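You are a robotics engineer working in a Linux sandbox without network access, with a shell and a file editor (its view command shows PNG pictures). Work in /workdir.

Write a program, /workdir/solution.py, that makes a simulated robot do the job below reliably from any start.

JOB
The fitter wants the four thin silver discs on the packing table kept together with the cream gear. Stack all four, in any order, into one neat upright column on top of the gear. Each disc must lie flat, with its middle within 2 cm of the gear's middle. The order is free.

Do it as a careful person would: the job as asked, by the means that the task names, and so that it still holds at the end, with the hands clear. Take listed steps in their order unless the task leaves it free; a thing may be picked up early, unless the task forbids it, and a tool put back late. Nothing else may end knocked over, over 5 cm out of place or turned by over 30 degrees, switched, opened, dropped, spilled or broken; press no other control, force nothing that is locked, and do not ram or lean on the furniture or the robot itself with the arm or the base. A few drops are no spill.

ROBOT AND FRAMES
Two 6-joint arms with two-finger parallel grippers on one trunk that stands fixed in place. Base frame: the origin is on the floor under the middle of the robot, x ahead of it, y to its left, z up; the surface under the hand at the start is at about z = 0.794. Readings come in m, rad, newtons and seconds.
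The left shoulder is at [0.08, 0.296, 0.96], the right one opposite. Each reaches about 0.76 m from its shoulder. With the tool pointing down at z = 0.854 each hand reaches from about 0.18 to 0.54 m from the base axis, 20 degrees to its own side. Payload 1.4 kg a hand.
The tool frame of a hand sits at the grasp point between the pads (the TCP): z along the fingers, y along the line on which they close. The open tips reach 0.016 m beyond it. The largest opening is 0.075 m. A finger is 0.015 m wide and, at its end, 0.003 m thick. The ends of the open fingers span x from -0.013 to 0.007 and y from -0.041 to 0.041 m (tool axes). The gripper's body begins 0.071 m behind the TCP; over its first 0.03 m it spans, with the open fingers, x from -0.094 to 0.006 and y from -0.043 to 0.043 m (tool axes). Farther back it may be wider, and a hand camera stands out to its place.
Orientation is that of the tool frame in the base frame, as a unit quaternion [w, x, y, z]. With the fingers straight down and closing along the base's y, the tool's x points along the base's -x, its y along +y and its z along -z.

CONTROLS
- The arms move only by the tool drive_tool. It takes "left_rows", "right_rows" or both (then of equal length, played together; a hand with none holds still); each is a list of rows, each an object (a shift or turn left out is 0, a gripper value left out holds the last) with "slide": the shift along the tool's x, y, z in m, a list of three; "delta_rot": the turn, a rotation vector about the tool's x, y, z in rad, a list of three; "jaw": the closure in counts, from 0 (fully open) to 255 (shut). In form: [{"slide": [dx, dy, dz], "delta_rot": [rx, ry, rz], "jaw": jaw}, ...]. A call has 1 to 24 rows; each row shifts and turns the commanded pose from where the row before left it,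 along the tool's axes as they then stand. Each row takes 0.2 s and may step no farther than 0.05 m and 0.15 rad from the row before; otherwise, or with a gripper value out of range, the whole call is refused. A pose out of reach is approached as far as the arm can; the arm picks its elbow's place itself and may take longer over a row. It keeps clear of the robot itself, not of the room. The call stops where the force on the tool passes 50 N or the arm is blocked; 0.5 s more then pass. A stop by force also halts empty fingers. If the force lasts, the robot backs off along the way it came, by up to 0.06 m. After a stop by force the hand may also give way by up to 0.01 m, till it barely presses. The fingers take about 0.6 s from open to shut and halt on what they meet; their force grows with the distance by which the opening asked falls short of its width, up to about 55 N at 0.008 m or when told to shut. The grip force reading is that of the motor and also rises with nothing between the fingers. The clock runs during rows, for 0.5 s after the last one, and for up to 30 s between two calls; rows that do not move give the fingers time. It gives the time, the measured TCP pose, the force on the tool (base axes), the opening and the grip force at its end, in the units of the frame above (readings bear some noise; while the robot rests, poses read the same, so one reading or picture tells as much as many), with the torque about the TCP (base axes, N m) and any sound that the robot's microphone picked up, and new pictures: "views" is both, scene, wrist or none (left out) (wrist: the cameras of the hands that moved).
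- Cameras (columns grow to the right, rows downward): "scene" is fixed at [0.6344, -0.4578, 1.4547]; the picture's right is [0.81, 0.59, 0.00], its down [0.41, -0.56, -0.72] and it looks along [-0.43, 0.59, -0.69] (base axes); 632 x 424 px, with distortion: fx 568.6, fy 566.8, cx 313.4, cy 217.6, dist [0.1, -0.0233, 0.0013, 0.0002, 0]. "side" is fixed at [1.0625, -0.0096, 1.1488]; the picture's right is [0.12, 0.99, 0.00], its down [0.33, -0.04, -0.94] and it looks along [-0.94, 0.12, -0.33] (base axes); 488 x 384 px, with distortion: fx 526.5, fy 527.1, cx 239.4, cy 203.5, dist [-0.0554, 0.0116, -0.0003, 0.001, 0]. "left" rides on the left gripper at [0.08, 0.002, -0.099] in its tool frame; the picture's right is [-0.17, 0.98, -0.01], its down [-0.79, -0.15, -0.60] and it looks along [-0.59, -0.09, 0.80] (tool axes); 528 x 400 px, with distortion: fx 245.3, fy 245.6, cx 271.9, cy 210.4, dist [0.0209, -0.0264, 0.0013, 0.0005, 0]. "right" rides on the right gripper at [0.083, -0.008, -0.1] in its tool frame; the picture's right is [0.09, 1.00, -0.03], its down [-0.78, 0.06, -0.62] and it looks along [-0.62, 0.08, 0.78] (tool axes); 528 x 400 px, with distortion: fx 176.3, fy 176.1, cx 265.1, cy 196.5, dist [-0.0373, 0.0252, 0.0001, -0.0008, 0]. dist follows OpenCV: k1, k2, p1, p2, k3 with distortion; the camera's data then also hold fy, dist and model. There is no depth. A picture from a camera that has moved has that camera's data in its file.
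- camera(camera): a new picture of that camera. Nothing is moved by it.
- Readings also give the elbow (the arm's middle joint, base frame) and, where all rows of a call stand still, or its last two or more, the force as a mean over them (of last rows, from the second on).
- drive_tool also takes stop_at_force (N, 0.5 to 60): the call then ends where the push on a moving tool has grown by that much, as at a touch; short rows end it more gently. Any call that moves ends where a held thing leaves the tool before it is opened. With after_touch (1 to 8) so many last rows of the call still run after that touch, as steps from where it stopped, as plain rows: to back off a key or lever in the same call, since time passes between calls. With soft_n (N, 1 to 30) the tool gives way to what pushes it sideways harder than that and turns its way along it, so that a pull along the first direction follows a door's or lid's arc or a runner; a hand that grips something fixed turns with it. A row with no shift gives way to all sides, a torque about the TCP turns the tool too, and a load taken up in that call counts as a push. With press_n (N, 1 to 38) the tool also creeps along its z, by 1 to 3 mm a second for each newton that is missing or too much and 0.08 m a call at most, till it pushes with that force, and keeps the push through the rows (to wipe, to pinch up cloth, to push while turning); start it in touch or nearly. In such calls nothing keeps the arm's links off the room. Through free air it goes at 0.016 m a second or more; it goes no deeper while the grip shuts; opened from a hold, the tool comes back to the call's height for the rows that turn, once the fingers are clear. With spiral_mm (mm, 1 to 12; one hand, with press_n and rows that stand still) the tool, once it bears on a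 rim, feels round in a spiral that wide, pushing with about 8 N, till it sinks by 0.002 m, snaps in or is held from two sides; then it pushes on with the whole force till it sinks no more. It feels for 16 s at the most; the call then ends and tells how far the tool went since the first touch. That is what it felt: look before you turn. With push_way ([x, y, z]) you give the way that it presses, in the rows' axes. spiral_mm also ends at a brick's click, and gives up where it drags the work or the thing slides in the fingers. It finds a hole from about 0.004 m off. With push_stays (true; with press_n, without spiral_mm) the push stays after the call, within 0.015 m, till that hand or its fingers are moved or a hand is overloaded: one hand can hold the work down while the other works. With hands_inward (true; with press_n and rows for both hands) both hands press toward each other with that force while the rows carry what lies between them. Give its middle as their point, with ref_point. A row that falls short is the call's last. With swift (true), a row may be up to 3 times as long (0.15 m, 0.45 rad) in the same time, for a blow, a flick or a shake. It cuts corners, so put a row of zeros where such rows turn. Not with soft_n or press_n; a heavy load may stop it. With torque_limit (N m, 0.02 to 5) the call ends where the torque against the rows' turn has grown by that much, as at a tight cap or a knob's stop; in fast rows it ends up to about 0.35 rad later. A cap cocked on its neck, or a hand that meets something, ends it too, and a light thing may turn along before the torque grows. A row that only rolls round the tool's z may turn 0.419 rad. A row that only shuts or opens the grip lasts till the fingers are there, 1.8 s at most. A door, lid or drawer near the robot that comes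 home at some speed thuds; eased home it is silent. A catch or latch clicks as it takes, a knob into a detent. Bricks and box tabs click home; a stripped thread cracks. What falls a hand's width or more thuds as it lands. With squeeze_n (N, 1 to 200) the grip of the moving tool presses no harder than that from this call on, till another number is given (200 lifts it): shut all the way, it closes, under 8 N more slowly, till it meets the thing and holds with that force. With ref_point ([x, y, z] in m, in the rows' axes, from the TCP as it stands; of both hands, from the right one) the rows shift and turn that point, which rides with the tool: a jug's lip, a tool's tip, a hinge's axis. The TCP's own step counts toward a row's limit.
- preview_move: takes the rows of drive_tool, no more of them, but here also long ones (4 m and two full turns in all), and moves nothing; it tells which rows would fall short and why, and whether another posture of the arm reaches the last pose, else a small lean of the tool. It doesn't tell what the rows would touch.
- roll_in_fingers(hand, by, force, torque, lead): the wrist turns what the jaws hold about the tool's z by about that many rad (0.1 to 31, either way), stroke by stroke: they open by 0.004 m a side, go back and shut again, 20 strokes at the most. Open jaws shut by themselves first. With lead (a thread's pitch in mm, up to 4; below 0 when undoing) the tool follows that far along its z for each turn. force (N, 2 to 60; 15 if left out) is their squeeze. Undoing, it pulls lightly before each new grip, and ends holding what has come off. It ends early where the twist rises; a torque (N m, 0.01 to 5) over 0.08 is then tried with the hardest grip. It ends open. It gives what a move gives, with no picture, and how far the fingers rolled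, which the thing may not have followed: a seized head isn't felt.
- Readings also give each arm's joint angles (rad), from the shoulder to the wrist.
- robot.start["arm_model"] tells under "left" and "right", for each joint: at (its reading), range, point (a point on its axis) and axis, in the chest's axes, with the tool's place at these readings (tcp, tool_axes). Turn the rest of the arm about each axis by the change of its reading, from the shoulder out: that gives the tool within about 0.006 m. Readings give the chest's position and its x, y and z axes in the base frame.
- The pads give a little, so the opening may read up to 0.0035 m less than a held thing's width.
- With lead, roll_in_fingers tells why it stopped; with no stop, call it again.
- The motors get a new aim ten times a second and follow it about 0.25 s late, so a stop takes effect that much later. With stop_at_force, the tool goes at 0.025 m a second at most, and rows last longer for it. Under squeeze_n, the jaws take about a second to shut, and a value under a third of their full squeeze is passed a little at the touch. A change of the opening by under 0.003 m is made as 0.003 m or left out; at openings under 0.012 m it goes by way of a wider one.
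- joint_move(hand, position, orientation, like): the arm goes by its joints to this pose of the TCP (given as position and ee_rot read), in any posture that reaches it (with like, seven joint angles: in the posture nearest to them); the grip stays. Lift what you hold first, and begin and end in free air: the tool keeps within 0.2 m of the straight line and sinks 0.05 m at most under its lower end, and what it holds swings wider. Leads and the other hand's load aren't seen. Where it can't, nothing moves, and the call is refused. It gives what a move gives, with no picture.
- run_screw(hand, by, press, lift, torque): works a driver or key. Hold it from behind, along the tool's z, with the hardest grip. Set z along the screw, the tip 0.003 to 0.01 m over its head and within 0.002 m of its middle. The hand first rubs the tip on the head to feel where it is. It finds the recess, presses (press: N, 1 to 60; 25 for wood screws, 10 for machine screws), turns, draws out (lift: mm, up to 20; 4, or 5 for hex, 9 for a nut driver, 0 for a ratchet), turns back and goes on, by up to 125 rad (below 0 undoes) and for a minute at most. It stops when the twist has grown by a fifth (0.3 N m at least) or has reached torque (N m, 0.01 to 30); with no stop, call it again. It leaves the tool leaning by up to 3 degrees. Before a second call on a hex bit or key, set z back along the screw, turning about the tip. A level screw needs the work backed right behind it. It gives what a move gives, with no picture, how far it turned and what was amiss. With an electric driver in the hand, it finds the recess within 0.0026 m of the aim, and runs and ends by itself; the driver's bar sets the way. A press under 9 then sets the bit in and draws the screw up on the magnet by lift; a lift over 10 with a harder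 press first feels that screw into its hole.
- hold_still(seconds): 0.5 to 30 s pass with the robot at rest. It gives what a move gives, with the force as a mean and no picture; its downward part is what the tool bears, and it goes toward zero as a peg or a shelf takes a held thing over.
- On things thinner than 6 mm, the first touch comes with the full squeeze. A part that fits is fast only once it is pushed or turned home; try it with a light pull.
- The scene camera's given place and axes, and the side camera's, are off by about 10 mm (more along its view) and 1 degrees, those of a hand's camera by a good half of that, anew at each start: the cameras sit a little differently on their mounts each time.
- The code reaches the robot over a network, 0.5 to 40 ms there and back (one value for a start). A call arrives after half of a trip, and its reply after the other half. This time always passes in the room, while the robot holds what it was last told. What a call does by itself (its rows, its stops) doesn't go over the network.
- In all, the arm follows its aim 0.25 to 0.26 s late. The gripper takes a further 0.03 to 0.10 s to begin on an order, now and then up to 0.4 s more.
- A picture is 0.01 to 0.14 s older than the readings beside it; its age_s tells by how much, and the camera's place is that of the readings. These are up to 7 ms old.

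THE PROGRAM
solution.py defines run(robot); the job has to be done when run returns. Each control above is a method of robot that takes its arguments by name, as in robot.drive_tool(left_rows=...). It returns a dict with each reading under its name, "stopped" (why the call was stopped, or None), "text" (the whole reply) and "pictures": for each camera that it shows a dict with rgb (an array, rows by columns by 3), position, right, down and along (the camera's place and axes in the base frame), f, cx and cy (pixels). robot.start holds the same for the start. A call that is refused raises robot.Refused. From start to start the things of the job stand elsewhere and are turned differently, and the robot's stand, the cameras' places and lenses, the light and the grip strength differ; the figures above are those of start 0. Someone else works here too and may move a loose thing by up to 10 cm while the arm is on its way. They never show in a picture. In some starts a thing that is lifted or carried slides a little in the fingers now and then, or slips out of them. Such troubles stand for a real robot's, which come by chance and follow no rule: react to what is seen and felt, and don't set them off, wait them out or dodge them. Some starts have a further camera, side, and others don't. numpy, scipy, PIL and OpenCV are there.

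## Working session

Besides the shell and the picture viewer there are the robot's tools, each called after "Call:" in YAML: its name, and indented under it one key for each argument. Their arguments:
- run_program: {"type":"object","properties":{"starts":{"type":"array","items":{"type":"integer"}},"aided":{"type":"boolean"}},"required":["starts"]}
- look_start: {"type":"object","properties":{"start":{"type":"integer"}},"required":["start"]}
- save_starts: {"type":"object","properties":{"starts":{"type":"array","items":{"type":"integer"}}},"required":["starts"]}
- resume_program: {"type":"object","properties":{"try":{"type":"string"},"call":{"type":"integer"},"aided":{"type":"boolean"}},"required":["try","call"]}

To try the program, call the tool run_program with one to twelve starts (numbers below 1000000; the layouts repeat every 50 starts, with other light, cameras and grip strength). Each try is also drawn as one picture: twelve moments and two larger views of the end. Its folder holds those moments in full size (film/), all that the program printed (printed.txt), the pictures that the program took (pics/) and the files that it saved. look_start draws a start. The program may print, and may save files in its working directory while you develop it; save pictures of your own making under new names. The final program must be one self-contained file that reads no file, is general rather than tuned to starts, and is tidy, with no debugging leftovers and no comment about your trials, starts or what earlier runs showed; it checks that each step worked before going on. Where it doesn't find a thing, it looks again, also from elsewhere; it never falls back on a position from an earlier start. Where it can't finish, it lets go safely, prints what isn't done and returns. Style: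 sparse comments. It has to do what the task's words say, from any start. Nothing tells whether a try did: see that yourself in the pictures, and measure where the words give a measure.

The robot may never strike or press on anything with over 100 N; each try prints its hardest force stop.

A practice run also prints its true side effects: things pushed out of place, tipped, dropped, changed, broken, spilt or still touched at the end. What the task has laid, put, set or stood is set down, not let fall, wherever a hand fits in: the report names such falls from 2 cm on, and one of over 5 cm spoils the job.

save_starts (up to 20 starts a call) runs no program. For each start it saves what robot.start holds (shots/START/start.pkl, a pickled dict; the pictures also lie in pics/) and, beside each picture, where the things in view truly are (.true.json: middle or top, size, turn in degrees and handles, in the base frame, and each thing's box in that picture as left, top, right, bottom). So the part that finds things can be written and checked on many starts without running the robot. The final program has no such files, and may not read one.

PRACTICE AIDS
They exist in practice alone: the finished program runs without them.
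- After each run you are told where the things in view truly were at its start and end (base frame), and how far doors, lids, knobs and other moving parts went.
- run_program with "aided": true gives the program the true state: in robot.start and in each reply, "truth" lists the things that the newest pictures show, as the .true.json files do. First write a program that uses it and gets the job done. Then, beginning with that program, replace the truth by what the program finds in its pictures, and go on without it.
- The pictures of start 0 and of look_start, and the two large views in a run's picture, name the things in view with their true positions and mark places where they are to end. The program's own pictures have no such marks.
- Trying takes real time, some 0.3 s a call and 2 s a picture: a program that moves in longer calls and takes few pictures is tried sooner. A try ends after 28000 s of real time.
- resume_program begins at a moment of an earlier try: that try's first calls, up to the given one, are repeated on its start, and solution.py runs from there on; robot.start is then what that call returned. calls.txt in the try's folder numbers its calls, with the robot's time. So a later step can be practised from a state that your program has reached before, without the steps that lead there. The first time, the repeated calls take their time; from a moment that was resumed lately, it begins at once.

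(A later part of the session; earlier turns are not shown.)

Call:
run_program:
  starts: [41,91,141]
  aided: true

```text
start 41: the program ran to its end; ended at 353 s after 301 calls; force stops 0; side effects: none; picture: runs/036_start41/film.png
truly, at the start (base frame, m): tension disc middle [0.457, -0.028, 0.798], turned -77.0 degrees; nylon change gear middle [0.544, 0.097, 0.806], turned -101.0 degrees; tension disc middle [0.547, -0.025, 0.798], turned 71.0 degrees; tension disc middle [0.733, 0.077, 0.798], turned 21.0 degrees; tension disc middle [0.616, -0.014, 0.798], turned 59.0 degrees; wax ring middle [0.701, 0.014, 0.803], turned -85.0 degrees
truly, at the end (base frame, m): tension disc middle [0.543, 0.097, 0.82], turned -54.0 degrees; nylon change gear middle [0.544, 0.096, 0.806], turned -101.0 degrees; tension disc middle [0.543, 0.097, 0.825], turned 83.0 degrees; tension disc middle [0.54, 0.099, 0.83], turned 5.0 degrees; tension disc middle [0.54, 0.101, 0.835], turned 57.0 degrees
Looking again: the disc did not come along.
Looking again: stopped in row 7 (left hand): the held thing left the tool; the commanded pose is now the measured one.
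Looking again: stopped in row 4 (left hand): the held thing left the tool; the commanded pose is now the measured one.
Done: 4 discs lie on the gear, at most 5 mm off its middle.

start 91: the program ran to its end; ended at 298 s after 249 calls; force stops 0; side effects: none; picture: runs/036_start91/film.png
truly, at the start (base frame, m): tension disc middle [0.457, -0.028, 0.798], turned -77.0 degrees; nylon change gear middle [0.544, 0.097, 0.806], turned -101.0 degrees; tension disc middle [0.547, -0.025, 0.798], turned 71.0 degrees; tension disc middle [0.733, 0.077, 0.798], turned 21.0 degrees; tension disc middle [0.616, -0.014, 0.798], turned 59.0 degrees; wax ring middle [0.701, 0.014, 0.803], turned -85.0 degrees
truly, at the end (base frame, m): tension disc middle [0.544, 0.099, 0.82], turned -59.0 degrees; nylon change gear middle [0.544, 0.096, 0.806], turned -101.0 degrees; tension disc middle [0.543, 0.098, 0.825], turned 82.0 degrees; tension disc middle [0.543, 0.097, 0.835], turned 13.0 degrees; tension disc middle [0.537, 0.099, 0.83], turned 69.0 degrees
Done: 4 discs lie on the gear, at most 4 mm off its middle.

start 141: the program ran to its end; ended at 297 s after 251 calls; force stops 0; side effects: none; picture: runs/036_start141/film.png
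truly, at the start (base frame, m): tension disc middle [0.457, -0.029, 0.798], turned -77.0 degrees; nylon change gear middle [0.544, 0.096, 0.806], turned -101.0 degrees; tension disc middle [0.547, -0.025, 0.798], turned 71.0 degrees; tension disc middle [0.733, 0.076, 0.798], turned 21.0 degrees; tension disc middle [0.616, -0.014, 0.798], turned 59.0 degrees; wax ring middle [0.701, 0.014, 0.803], turned -85.0 degrees
truly, at the end (base frame, m): tension disc middle [0.542, 0.099, 0.82], turned -58.0 degrees; nylon change gear middle [0.544, 0.096, 0.806], turned -101.0 degrees; tension disc middle [0.543, 0.098, 0.825], turned 85.0 degrees; tension disc middle [0.542, 0.097, 0.83], turned 12.0 degrees; tension disc middle [0.547, 0.096, 0.835], turned 68.0 degrees
Looking again: the disc is no longer where it was.
Done: 4 discs lie on the gear, at most 3 mm off its middle.
```

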